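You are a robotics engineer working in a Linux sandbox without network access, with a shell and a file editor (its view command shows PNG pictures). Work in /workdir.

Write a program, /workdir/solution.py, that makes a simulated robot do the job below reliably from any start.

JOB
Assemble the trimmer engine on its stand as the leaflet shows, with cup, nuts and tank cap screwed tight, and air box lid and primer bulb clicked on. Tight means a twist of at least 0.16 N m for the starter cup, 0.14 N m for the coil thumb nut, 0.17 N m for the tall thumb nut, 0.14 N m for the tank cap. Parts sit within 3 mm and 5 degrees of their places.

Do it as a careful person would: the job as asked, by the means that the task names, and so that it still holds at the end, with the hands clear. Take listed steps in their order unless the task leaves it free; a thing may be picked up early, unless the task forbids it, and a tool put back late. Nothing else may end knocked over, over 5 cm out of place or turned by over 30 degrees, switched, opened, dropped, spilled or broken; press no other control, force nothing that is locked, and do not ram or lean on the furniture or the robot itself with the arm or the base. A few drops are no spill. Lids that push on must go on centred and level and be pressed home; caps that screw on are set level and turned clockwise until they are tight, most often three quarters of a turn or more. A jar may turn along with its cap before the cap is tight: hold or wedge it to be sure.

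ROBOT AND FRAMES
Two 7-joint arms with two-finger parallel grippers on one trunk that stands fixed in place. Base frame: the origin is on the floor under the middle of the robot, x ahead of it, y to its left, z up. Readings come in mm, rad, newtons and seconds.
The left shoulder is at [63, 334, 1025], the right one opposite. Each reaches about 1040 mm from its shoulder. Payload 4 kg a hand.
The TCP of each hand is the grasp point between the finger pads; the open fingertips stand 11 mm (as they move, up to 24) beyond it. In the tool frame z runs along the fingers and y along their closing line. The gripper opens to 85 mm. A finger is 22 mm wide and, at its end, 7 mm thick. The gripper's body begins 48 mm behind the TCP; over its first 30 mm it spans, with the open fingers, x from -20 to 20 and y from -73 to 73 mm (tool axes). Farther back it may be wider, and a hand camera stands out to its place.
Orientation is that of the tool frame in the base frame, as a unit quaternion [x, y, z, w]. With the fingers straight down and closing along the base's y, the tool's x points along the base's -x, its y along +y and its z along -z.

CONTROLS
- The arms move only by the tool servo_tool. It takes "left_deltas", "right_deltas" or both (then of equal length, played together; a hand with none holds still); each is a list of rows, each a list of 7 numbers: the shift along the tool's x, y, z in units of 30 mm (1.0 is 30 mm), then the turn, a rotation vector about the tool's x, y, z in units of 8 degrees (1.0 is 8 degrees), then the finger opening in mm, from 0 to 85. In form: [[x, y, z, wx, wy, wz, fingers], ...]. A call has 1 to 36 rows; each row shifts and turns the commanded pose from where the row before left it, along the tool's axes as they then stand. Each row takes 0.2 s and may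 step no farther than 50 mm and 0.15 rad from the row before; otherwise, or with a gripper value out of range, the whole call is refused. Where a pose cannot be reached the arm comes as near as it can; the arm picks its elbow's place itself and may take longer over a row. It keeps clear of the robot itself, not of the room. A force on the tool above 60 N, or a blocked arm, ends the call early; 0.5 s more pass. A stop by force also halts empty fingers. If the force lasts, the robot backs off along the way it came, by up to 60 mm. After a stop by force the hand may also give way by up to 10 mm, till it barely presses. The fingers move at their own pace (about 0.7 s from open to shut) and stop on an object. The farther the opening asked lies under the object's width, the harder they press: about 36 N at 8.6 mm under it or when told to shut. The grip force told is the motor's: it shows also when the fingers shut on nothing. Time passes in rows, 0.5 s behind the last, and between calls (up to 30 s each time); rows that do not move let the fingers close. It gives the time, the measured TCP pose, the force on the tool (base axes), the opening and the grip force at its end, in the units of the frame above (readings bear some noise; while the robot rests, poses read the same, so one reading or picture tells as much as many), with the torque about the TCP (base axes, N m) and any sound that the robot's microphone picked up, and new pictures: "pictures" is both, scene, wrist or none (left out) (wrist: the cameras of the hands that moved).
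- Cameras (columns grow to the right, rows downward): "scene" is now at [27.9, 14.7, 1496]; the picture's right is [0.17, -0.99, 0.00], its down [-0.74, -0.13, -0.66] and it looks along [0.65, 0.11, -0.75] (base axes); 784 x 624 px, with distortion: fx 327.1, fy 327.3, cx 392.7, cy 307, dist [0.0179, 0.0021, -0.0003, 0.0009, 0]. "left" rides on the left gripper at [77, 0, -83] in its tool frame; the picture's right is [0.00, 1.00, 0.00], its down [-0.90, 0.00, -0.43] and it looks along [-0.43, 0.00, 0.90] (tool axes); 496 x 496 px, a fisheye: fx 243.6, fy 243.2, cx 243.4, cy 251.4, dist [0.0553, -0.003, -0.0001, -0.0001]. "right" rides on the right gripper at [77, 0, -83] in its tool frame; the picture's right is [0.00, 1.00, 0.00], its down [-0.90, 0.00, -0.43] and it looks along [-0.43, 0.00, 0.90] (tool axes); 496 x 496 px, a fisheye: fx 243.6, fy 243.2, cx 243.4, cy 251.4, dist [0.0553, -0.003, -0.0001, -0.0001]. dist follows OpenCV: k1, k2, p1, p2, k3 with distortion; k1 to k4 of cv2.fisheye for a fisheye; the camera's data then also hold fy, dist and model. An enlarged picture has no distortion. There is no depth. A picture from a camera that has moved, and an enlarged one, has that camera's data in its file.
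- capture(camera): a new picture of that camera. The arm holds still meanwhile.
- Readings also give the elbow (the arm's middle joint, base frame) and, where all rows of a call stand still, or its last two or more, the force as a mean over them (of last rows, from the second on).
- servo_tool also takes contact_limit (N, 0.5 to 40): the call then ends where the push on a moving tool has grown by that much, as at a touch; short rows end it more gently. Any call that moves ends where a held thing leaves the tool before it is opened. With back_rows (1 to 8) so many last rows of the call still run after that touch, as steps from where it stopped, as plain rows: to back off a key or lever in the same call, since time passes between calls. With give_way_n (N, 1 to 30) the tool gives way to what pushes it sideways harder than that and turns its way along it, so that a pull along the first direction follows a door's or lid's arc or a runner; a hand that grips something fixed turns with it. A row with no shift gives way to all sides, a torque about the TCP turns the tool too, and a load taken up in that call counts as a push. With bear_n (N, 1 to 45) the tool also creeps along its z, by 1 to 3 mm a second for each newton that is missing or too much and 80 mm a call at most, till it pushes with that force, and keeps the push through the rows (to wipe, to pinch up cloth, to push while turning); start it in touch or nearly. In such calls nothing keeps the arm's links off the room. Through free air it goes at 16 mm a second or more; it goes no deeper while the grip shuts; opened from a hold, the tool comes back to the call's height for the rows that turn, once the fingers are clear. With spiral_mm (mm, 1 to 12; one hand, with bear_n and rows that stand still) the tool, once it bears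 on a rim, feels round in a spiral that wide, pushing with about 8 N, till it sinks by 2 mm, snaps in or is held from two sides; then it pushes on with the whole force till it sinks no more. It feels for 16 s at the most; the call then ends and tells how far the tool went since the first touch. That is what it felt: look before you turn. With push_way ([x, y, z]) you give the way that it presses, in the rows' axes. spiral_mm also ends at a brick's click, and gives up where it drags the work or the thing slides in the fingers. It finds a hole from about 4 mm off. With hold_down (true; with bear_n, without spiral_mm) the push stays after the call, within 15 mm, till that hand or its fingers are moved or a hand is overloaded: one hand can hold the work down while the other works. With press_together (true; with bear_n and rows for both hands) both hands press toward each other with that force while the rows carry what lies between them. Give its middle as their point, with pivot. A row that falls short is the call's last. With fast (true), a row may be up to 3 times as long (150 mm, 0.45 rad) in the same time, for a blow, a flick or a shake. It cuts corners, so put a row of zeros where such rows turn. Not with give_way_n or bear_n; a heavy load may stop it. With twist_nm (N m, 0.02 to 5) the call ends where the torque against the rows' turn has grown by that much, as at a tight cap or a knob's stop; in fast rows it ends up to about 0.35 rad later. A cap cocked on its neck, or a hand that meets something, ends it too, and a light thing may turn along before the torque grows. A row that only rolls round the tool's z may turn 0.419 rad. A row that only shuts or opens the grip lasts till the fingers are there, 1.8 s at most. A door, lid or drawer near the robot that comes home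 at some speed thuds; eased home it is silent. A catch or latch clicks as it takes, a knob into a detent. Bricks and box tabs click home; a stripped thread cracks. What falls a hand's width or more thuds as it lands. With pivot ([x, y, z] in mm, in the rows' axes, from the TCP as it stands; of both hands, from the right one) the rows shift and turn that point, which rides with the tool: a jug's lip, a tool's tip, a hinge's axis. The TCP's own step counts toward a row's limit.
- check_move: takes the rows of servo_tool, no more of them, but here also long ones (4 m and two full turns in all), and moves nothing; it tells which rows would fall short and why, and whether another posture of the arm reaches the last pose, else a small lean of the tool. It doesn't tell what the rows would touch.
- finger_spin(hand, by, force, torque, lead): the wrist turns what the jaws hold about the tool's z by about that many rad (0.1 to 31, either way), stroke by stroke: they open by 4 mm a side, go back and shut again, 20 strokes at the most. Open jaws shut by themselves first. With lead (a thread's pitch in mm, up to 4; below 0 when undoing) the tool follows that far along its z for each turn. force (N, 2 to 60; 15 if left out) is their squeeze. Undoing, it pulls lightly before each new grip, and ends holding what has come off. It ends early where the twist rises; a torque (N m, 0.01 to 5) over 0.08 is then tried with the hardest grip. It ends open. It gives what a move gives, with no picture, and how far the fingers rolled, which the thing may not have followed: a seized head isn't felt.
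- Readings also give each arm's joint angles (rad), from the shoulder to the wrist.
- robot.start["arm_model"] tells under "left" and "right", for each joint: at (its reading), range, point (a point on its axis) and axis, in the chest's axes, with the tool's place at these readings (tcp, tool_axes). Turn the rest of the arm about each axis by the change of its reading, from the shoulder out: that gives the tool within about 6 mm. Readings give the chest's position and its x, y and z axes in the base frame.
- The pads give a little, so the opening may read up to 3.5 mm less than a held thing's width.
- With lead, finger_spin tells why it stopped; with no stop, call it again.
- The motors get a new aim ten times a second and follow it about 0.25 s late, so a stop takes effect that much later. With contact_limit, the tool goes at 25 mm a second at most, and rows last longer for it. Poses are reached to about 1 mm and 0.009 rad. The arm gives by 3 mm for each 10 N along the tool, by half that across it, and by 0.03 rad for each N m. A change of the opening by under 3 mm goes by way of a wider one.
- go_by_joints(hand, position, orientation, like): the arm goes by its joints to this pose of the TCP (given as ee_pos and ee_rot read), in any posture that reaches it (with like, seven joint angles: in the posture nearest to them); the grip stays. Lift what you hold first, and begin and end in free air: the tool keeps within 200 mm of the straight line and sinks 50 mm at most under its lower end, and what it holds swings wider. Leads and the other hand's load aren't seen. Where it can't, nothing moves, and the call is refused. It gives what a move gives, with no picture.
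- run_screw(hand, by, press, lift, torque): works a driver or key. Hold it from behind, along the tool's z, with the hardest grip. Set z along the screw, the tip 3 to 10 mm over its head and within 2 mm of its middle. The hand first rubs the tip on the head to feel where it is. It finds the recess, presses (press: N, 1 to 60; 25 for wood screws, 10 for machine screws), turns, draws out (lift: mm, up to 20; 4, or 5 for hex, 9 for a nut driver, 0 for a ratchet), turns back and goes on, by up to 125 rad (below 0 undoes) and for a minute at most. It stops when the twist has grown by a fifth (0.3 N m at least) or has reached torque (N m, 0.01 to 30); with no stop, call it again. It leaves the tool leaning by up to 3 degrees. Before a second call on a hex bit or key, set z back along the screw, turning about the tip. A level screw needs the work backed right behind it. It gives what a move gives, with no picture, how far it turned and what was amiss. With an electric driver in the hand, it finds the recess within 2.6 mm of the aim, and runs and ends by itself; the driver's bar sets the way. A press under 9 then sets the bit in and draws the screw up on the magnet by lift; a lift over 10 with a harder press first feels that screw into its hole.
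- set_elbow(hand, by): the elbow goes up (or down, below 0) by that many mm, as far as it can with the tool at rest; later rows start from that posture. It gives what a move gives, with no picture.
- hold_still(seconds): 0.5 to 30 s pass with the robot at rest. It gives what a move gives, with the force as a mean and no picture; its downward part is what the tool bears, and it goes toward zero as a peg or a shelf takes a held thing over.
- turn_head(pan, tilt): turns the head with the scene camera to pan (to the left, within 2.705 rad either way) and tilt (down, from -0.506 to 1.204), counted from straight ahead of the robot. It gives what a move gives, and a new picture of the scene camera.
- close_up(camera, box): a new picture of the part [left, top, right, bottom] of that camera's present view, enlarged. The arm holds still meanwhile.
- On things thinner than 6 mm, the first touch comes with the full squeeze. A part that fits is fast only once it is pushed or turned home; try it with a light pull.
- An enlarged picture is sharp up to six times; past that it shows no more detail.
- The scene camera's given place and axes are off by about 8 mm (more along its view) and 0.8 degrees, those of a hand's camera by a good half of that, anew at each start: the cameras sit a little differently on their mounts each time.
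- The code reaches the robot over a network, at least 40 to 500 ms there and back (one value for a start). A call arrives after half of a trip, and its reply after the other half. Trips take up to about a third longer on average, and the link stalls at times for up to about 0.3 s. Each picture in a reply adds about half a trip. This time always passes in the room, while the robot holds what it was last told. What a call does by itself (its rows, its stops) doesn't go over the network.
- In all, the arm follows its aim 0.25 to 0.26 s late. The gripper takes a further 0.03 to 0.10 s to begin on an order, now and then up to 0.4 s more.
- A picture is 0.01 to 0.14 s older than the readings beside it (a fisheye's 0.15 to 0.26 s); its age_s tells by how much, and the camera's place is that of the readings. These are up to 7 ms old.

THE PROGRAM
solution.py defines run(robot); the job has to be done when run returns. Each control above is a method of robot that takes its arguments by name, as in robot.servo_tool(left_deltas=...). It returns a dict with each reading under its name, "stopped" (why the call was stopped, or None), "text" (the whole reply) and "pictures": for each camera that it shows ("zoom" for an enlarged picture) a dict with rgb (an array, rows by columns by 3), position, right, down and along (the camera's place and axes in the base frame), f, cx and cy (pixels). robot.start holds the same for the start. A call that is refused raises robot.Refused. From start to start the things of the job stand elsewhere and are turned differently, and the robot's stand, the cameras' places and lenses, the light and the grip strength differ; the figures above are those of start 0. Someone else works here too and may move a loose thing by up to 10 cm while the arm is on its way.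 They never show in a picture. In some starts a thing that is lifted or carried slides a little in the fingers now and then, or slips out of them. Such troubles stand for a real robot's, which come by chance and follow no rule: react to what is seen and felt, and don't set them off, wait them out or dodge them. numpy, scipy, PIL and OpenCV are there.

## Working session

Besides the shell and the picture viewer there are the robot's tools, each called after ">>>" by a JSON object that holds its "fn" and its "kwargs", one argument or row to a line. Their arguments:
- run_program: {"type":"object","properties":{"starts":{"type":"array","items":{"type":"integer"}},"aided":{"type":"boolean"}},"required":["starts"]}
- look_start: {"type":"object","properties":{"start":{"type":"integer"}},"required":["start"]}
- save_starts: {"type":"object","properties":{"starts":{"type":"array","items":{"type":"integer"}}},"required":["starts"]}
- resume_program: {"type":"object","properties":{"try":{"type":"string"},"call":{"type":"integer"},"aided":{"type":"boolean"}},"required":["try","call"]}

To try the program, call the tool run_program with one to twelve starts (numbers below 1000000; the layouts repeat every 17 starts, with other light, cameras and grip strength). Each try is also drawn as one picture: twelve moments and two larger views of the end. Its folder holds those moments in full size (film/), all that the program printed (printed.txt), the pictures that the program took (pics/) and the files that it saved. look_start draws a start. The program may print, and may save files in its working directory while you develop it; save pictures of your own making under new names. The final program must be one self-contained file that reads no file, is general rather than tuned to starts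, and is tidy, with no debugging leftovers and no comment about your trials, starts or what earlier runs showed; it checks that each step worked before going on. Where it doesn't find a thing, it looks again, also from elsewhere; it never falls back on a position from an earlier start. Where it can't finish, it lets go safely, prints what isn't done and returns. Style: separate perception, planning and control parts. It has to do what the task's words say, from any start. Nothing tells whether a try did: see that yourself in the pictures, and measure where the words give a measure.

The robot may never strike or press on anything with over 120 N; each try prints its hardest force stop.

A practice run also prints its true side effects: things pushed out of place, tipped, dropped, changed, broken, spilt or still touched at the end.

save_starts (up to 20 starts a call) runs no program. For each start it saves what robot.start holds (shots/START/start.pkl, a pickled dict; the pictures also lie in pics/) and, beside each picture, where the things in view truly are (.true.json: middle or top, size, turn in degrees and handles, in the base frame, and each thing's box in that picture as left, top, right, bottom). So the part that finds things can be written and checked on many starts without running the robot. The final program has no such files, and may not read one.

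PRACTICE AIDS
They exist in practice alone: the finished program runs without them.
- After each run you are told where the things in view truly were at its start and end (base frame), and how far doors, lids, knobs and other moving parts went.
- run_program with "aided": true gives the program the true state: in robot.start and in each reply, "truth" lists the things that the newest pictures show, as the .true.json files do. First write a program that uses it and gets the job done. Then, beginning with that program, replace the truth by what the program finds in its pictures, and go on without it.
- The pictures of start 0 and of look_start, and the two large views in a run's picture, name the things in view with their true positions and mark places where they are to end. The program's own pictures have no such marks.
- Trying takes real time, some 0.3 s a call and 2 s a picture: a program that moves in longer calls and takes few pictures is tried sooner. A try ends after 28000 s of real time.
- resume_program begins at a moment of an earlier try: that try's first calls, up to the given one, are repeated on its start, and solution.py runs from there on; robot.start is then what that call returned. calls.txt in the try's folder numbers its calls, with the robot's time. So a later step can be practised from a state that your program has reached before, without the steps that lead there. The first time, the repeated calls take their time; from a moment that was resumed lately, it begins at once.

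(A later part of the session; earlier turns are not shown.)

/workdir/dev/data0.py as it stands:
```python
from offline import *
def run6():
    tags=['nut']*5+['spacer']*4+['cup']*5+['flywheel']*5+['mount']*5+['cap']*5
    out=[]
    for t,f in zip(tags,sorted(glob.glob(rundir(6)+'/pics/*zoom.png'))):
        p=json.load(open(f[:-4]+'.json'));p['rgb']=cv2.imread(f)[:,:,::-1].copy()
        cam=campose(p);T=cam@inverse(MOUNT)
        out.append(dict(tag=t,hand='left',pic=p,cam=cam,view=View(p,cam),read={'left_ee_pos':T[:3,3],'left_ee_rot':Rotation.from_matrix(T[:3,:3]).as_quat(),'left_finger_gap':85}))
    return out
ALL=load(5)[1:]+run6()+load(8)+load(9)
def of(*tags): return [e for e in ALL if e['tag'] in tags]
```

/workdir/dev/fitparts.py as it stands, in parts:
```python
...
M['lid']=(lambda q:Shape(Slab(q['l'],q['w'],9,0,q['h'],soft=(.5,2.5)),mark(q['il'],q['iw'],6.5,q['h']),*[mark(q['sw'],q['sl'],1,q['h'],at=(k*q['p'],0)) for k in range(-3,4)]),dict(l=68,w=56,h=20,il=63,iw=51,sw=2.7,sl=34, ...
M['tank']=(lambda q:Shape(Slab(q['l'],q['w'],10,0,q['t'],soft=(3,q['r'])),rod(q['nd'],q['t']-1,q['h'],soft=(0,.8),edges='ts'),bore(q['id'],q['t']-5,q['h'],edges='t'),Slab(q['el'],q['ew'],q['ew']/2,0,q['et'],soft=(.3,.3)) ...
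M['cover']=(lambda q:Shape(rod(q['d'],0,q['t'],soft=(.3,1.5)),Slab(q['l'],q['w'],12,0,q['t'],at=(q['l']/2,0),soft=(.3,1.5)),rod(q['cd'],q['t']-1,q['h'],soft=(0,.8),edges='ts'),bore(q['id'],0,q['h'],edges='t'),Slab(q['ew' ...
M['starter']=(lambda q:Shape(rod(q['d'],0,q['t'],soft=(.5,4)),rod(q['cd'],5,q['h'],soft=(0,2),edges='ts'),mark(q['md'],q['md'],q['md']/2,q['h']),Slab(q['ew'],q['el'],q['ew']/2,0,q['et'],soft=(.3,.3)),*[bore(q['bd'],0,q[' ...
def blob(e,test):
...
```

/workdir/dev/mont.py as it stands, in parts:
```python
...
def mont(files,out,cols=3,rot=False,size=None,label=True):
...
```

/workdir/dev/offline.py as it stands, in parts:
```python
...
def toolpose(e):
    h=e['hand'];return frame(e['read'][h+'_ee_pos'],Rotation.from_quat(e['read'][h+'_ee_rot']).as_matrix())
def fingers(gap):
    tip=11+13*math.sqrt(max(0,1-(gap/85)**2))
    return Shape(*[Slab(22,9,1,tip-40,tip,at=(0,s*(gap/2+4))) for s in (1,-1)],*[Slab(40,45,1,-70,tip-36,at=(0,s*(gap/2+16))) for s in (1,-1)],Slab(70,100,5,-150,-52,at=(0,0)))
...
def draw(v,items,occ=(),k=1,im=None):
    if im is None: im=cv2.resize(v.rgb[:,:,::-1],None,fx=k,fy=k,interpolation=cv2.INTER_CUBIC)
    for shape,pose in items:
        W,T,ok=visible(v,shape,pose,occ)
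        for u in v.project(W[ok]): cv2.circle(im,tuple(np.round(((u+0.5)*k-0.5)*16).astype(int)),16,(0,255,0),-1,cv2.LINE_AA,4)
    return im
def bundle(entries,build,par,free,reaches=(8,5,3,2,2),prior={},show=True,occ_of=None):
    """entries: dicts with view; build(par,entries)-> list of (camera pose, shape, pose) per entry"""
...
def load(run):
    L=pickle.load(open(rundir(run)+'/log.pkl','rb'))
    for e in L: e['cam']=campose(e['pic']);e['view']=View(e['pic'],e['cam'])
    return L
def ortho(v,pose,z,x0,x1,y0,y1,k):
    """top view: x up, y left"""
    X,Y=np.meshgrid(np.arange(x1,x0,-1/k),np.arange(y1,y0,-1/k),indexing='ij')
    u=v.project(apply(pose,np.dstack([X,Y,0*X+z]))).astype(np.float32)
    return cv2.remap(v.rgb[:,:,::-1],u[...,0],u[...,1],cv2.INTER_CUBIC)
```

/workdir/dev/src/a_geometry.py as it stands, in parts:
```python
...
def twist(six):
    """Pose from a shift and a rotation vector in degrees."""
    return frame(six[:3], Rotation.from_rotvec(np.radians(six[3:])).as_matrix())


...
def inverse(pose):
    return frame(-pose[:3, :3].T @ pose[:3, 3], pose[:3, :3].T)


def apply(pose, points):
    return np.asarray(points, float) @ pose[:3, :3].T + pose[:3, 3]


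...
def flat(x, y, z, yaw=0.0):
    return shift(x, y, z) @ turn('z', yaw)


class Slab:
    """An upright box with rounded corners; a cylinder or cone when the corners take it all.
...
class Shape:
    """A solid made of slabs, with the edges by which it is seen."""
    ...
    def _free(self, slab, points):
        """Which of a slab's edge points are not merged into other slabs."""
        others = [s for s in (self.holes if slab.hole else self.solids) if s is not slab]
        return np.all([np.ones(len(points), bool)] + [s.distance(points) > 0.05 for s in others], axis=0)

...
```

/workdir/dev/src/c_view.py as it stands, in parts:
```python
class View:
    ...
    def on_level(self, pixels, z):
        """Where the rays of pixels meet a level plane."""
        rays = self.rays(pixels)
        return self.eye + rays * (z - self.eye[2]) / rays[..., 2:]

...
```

View /workdir/dev/m.png

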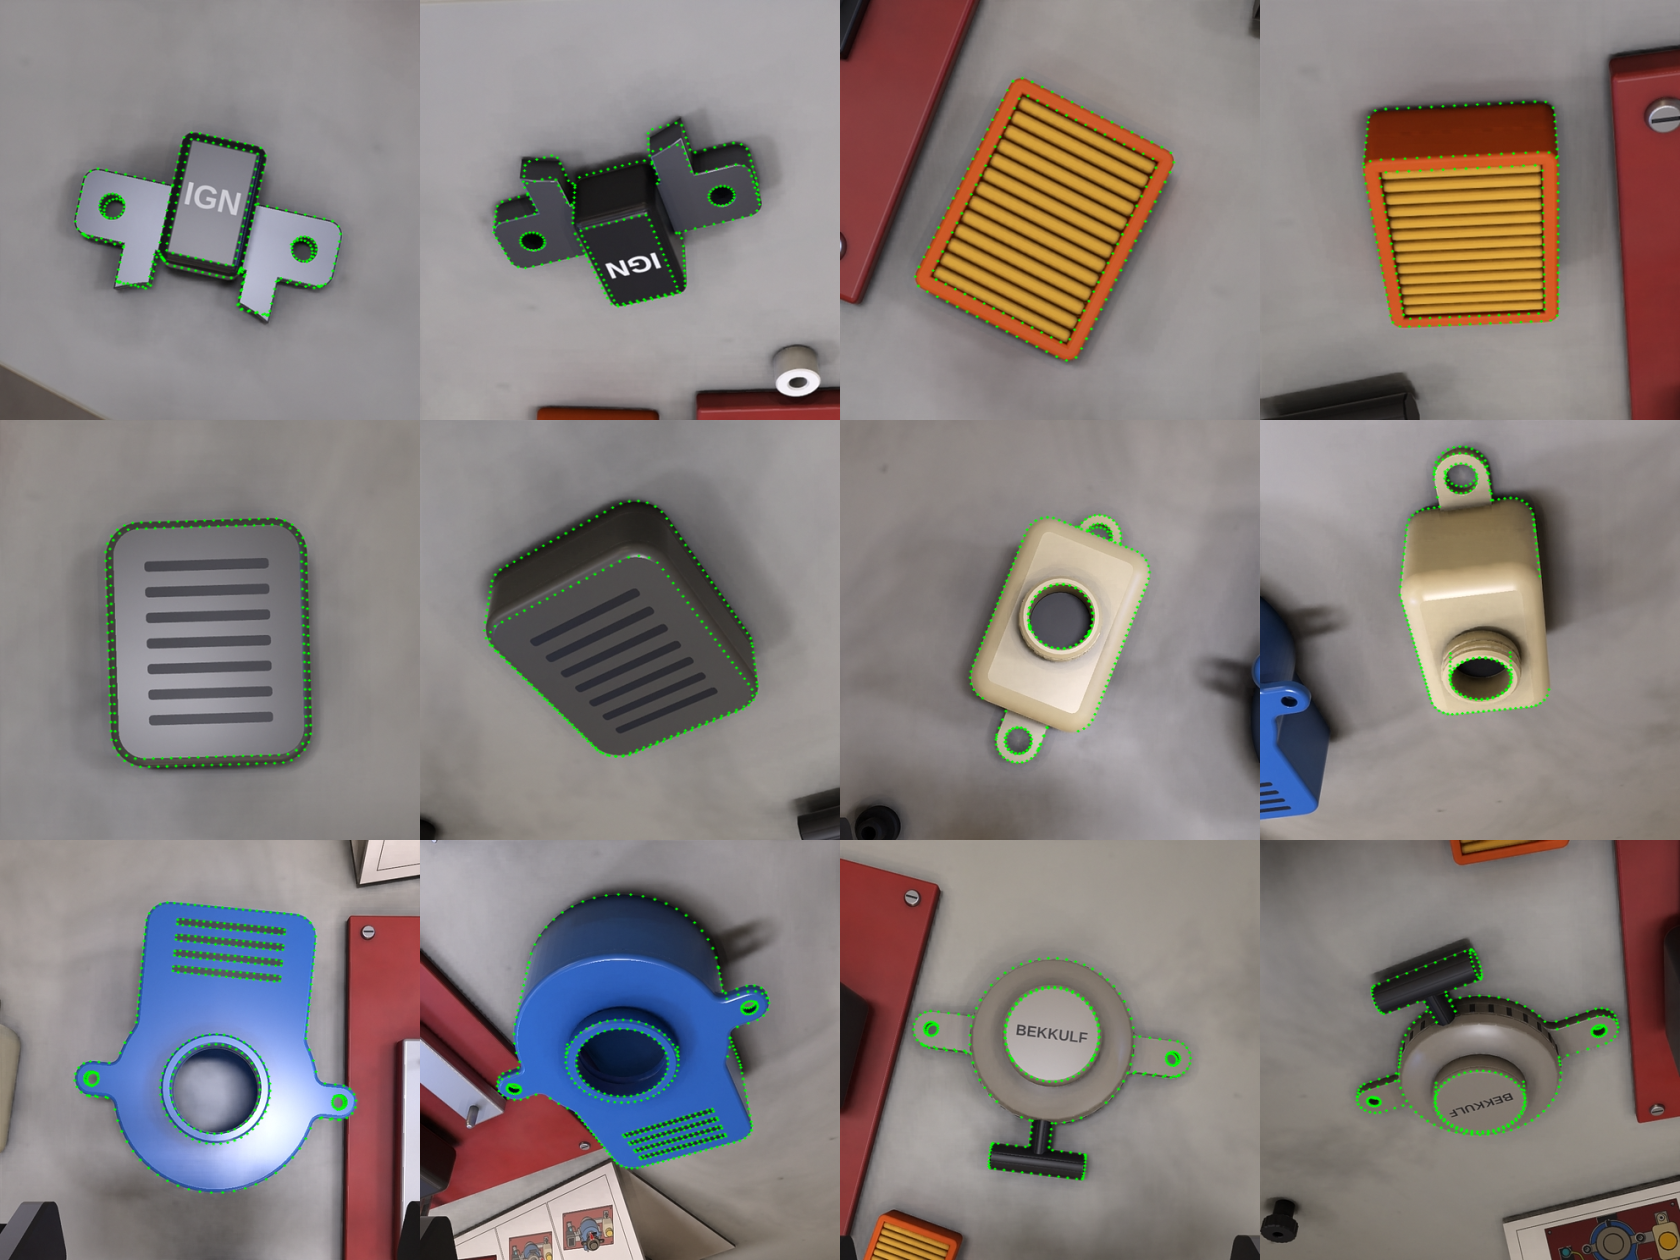

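```bash
cd /workdir/dev; python3 - <<'E'
s=open('src/a_geometry.py').read()
s=s.replace("others = [s for s in (self.holes if slab.hole else self.solids) if s is not slab]","others = [s for s in (self.holes if slab.hole else self.solids) if s is not slab and s.top - s.bottom > 0.3]")
open('src/a_geometry.py','w').write(s)
E
cat > t.py <<'E'
from data0 import *
C=pickle.load(open('cal_a.pkl','rb'))
for e in ALL: e['view'].pose=e['cam']@twist(C[e['hand']])
S=flat(*C['S'][:2],739.8,C['S'][2])
B=of('box');R=of('rail');D=of('deck')
def pt(e,u,z): return apply(inverse(S),e['view'].on_level(u,740+z))
for z in (40,45,50,55,60):
    print(z,'box centre',pt(B[0],(204,171),z-12),'nipple',pt(B[0],(288,390),z),'box corner',pt(B[0],(250,42),z),'peg',pt(R[0],(181,54),z-20))
ims=[ortho(e['view'],S,z,-50,90,-170,-30,3.2) for e,z in ((B[0],50),(B[1],50),(B[5],50))]+[ortho(e['view'],S,z,-70,70,50,190,3.2) for e,z in ((R[0],20),(R[1],20),(R[3],20))]
for im in ims:
    for t in range(0,448,32): cv2.line(im,(t,0),(t,447),(0,160,0),1) if t%160==0 else 0; cv2.line(im,(0,t),(447,t),(0,160,0),1) if t%160==0 else 0
mont(ims,'m.png',3)
E
python3 t.py
```

```text
40 box centre [  69.11 -124.74   28.2 ] nipple [  -4.96 -120.63   40.2 ] box corner [  99.   -145.47   40.2 ] peg [ 77.17 128.82  20.2 ]
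45 box centre [  68.2  -122.34   33.2 ] nipple [  -4.46 -118.19   45.2 ] box corner [  97.46 -142.54   45.2 ] peg [ 76.14 126.54  25.2 ]
50 box centre [  67.29 -119.94   38.2 ] nipple [  -3.96 -115.75   50.2 ] box corner [  95.92 -139.62   50.2 ] peg [ 75.11 124.26  30.2 ]
55 box centre [  66.38 -117.53   43.2 ] nipple [  -3.46 -113.32   55.2 ] box corner [  94.38 -136.7    55.2 ] peg [ 74.08 121.98  35.2 ]
60 box centre [  65.47 -115.13   48.2 ] nipple [  -2.96 -110.88   60.2 ] box corner [  92.84 -133.77   60.2 ] peg [ 73.05 119.69  40.2 ]
```

View /workdir/dev/m.png

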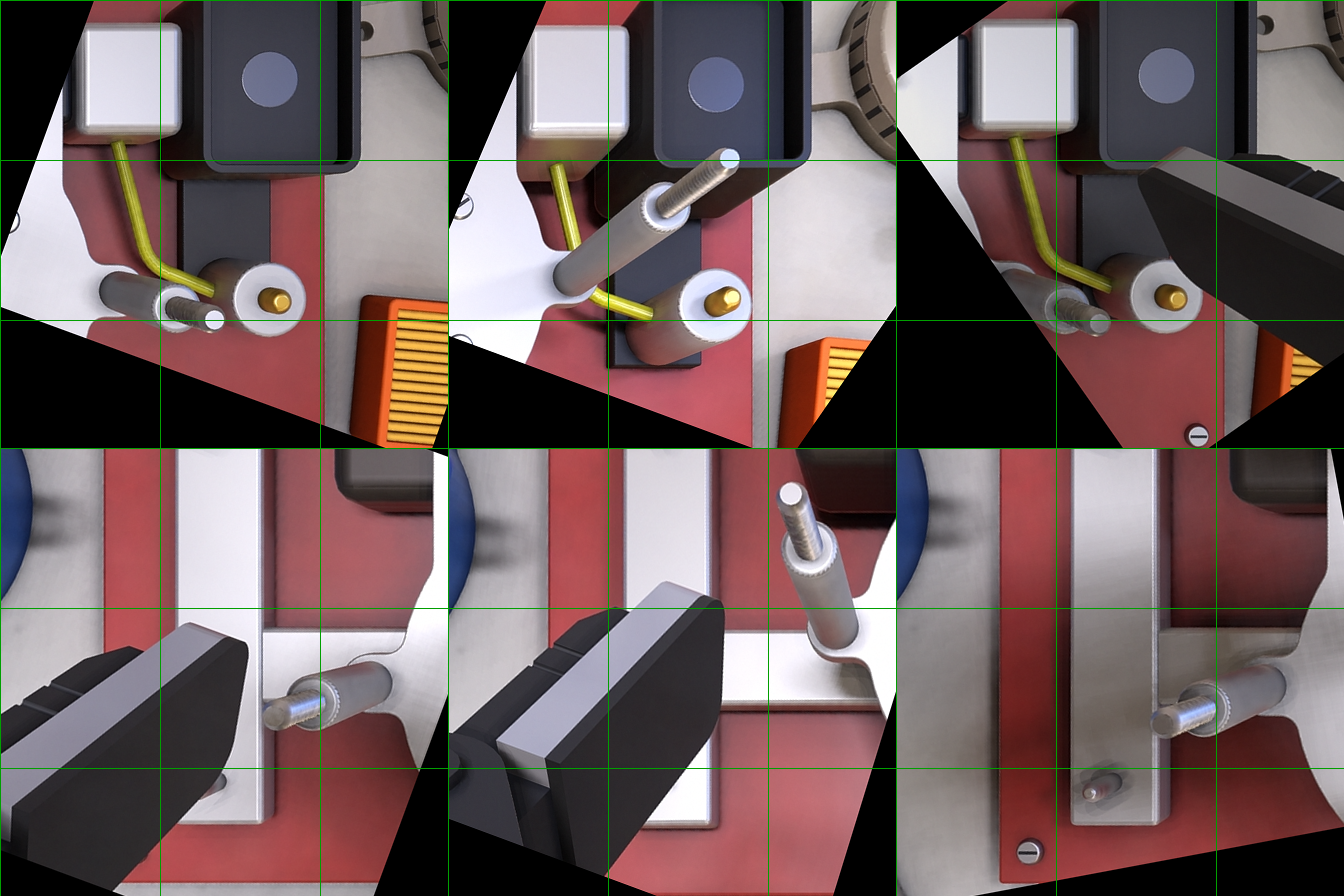

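```bash
cd /workdir/dev; cat > fitstand.py <<'E'
from data0 import *
C=pickle.load(open('cal_a.pkl','rb'))
def fixed(): return [Slab(235,320,1.5,0,7.5,at=(47.5,5),edges=''),rod(108,54,60,edges=''),Slab(90,88,12,8,60,at=(45,0),edges='')]
G={
'box':(lambda q:[Slab(q['l'],q['w'],5,8,q['h'],at=(q['x'],q['y']),soft=(0,.5),edges='ts'),Slab(q['il'],q['iw'],3,q['f'],q['h'],at=(q['x'],q['y']),hole=True,edges='t'),rod(q['dd'],q['f']-.1,q['f']+.4,at=(q['x'],q['y']),edges='t',hole=True),
   rod(q['pd'],10,q['ph'],at=(q['px'],q['py']),soft=(0,.6),edges='ts'),rod(q['nd'],10,q['nh'],at=(q['px'],q['py']),soft=(0,1.5),edges='ts'),Slab(q['cl'],q['cw'],3,25,q['ch'],at=(q['cx'],q['cy']),soft=(2,2)),rod(13,60,108,at=(0,-64),edges=''),rod(6,60,130,at=(0,-64),edges='')],
   dict(l=60,w=48,h=50,x=66,y=-118,il=55,iw=43,f=42,dd=18,pd=23,ph=42,px=-4,py=-118,nd=8,nh=50,cl=35,cw=31,ch=52,cx=66,cy=-71),('box',)),
'rail':(lambda q:[Slab(q['l'],q['w'],2,8,q['h'],at=(q['x'],q['y']),soft=(0,.8),edges='t'),*[rod(q['d'],10,q['ph'],at=(q['x']+s*q['s'],q['y']),soft=(0,1.2),edges='ts') for s in (1,-1)],rod(13,60,108,at=(0,64),edges=''),rod(6,60,130,at=(0,64),edges='')],
   dict(l=134,w=27,h=20,x=19,y=122,d=6,ph=33,s=54),('rail',)),
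'deck':(lambda q:[rod(q['D'],54,60,soft=(0,.5),edges='t'),Slab(q['l'],q['w'],14,54,60,at=(q['l']/2,0),soft=(0,.5),edges='t'),rod(q['sd'],50,q['sh'],soft=(0,1),edges='ts'),rod(q['td'],50,q['th'],soft=(0,1.2),edges='ts'),rod(q['rd'],50,q['rh'],edges='t'),
   *[rod(q['cd'],50,q['ch'],at=(q['cx'],s*q['cy']),soft=(0,1),edges='ts') for s in(1,-1)],*[rod(q['pd'],50,q['ph'],at=(0,s*q['py']),soft=(0,.8),edges='ts') for s in(1,-1)],*[rod(q['qd'],50,q['qh'],at=(0,s*q['py']),soft=(0,1),edges='ts') for s in(1,-1)]],
   dict(D=112,l=94,w=92,sd=12,sh=89,td=8,th=104,rd=20,rh=62,cd=5,ch=92,cx=62,cy=26,pd=13,ph=108,py=64,qd=6,qh=130),('deck',))}
ims=[]
for name in sys.argv[1:]:
    f,q,tags=G[name];E=of(*tags)
    def build(q,E):
        fx=fixed()
        if name=='deck': fx=fx[:1]
        s=Shape(*fx,*f(q),spacing=2.5)
        return [(e['cam']@twist(C[e['hand']]),s,flat(*C['S'][:2],C['z'],C['S'][2]) if e['hand']=='left' else flat(*C['SR'][:2],C['zr'],C['SR'][2])) for e in E]
    q=bundle(E,build,q,list(q),(9,7,5,4,3,2,2),prior={k:2 for k in q})
    print(name,{k:np.round(v,1).tolist() for k,v in q.items()})
    ims+=[draw(e['view'],[e['item']]) for e in (E[1],E[6])]
mont(ims,'m.png',3)
E
time python3 fitstand.py box rail deck | paste - -; sed -i "s/dict(l=80,w=56,t=53,r=7,nd=31/dict(l=81,w=55.5,t=51,r=6,nd=31/; s/dict(d=84,t=18,cd=47,h=32,md=43/dict(d=84,t=18,cd=49,h=32,md=45/" fitparts.py; cp m.png m1.png; python3 fitparts.py tank starter lid | paste - -
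```

```text
n 2273 median|r| 0.556 p80 1.02	box {'l': 57.9, 'w': 48.6, 'h': 54.3, 'x': 64.6, 'y': -115.9, 'il': 53.1, 'iw': 43.4, 'f': 42.0, 'dd': 18.0, 'pd': 23.4, 'ph': 46.2, 'px': -4.1, 'py': -116.1, 'nd': 7.7, 'nh': 53.2, 'cl': 35.3, 'cw': 33.0, 'ch': 50.9, 'cx': 65.3, 'cy': -70.4}
n 845 median|r| 0.358 p80 0.77	rail {'l': 135.5, 'w': 26.4, 'h': 20.0, 'x': 19.9, 'y': 121.5, 'd': 5.9, 'ph': 35.8, 's': 53.8}
n 5456 median|r| 0.405 p80 0.92	deck {'D': 112.7, 'l': 97.3, 'w': 94.6, 'sd': 11.9, 'sh': 91.1, 'td': 5.9, 'th': 104.2, 'rd': 19.2, 'rh': 62.7, 'cd': 4.9, 'ch': 92.3, 'cx': 61.9, 'cy': 26.0, 'pd': 11.8, 'ph': 108.7, 'py': 64.0, 'qd': 4.4, 'qh': 130.5}
n 1543 median|r| 0.438 p80 0.93	tank {'l': 81.3, 'w': 55.2, 't': 51.1, 'r': 5.3, 'nd': 25.1, 'h': 66.0, 'id': 24.8, 'el': 129.6, 'ew': 22.0, 'et': 5.3, 'bd': 13.1, 'x': 53.9, 'P': [751.3, 500.4, -7.9]}
n 1750 median|r| 0.446 p80 0.94	starter {'d': 83.6, 't': 18.4, 'cd': 44.9, 'h': 31.7, 'md': 45.0, 'ew': 18.8, 'el': 146.6, 'et': 6.1, 'bd': 7.2, 'y': 64.0, 'hd': 13.2, 'hl': 48.3, 'hx': -61.9, 'hz': 11.6, 'sd': 10.2, 'P': [795.0, -132.8, 8.1]}
n 1927 median|r| 0.351 p80 0.94	lid {'l': 67.5, 'w': 55.4, 'h': 20.2, 'il': 62.8, 'iw': 53.2, 'sw': 2.8, 'sl': 33.7, 'p': 7.0, 'P': [628.7, -198.9, 15.1]}
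real	0m32.778s
user	0m33.465s
sys	0m0.720s
```

View /workdir/dev/m1.png

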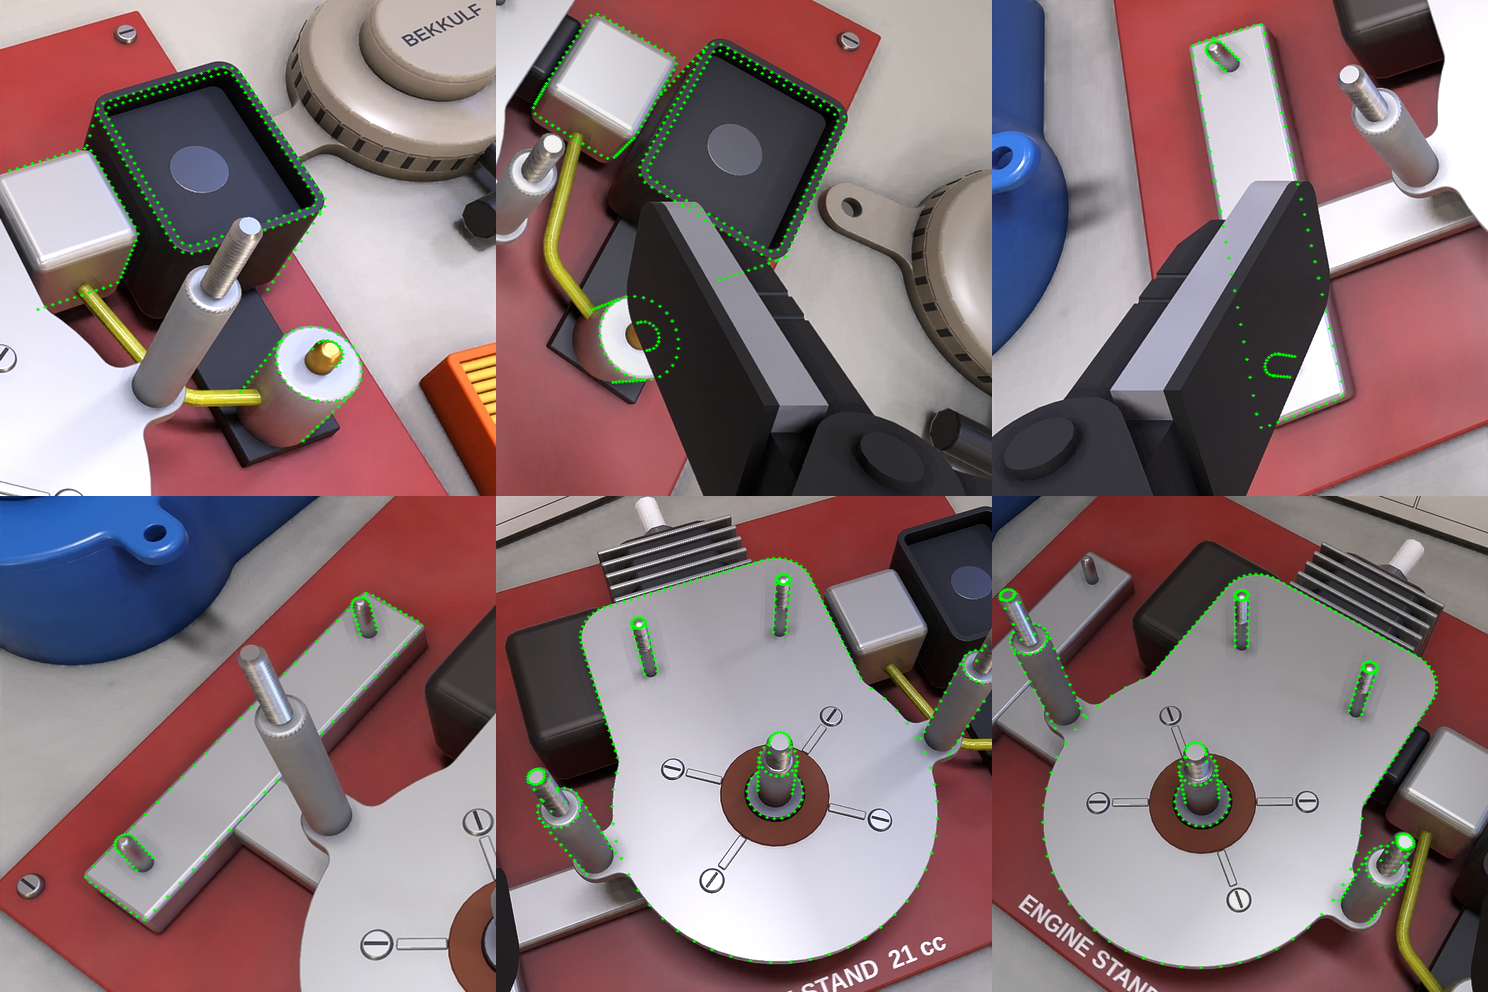

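```bash
cd /workdir/dev; sed -i "s/dict(l=60,w=48,h=50,x=66,y=-118,il=55,iw=43,f=42,dd=18,pd=23,ph=42,px=-4,py=-118,nd=8,nh=50,cl=35,cw=31,ch=52,cx=66,cy=-71)/dict(l=62,w=50,h=54,x=66,y=-116,il=56,iw=44,f=44,dd=18,pd=23.5,ph=46,px=-4,py=-116,nd=8,nh=53,cl=35,cw=33,ch=51,cx=65.5,cy=-70.5)/; s/(9,7,5,4,3,2,2)/(3,3,2,2,2)/; s/rod(q\['dd'\],q\['f'\]-.1,q\['f'\]+.4,at=(q\['x'\],q\['y'\]),edges='t',hole=True)/rod(q['dd'],q['f']-.05,q['f']+.05,at=(q['x'],q['y']),edges='t',hole=True)/; s/Slab(q\['il'\],q\['iw'\],3,q\['f'\],q\['h'\]/Slab(q['il'],q['iw'],3,q['f']+.2,q['h']/" fitstand.py; python3 fitstand.py box | paste - -
cat > t.py <<'E'
from data0 import *
C=pickle.load(open('cal_a.pkl','rb'))
for e in ALL: e['view'].pose=e['cam']@twist(C[e['hand']])
W=of('wide');R=of('rail')
m=cv2.imread('m.png')
mont([m[:496,:496]]+[draw(e['view'],[(fingers(85),toolpose(e))]) for e in (W[0],R[1])],'m.png',3)
E
python3 t.py
```

```text
n 2563 median|r| 0.507 p80 1.04	box {'l': 60.6, 'w': 48.5, 'h': 54.2, 'x': 65.9, 'y': -116.0, 'il': 55.1, 'iw': 43.3, 'f': 46.2, 'dd': 17.5, 'pd': 23.4, 'ph': 46.3, 'px': -4.1, 'py': -116.1, 'nd': 7.7, 'nh': 53.3, 'cl': 35.3, 'cw': 33.2, 'ch': 50.6, 'cx': 65.4, 'cy': -70.5}
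```

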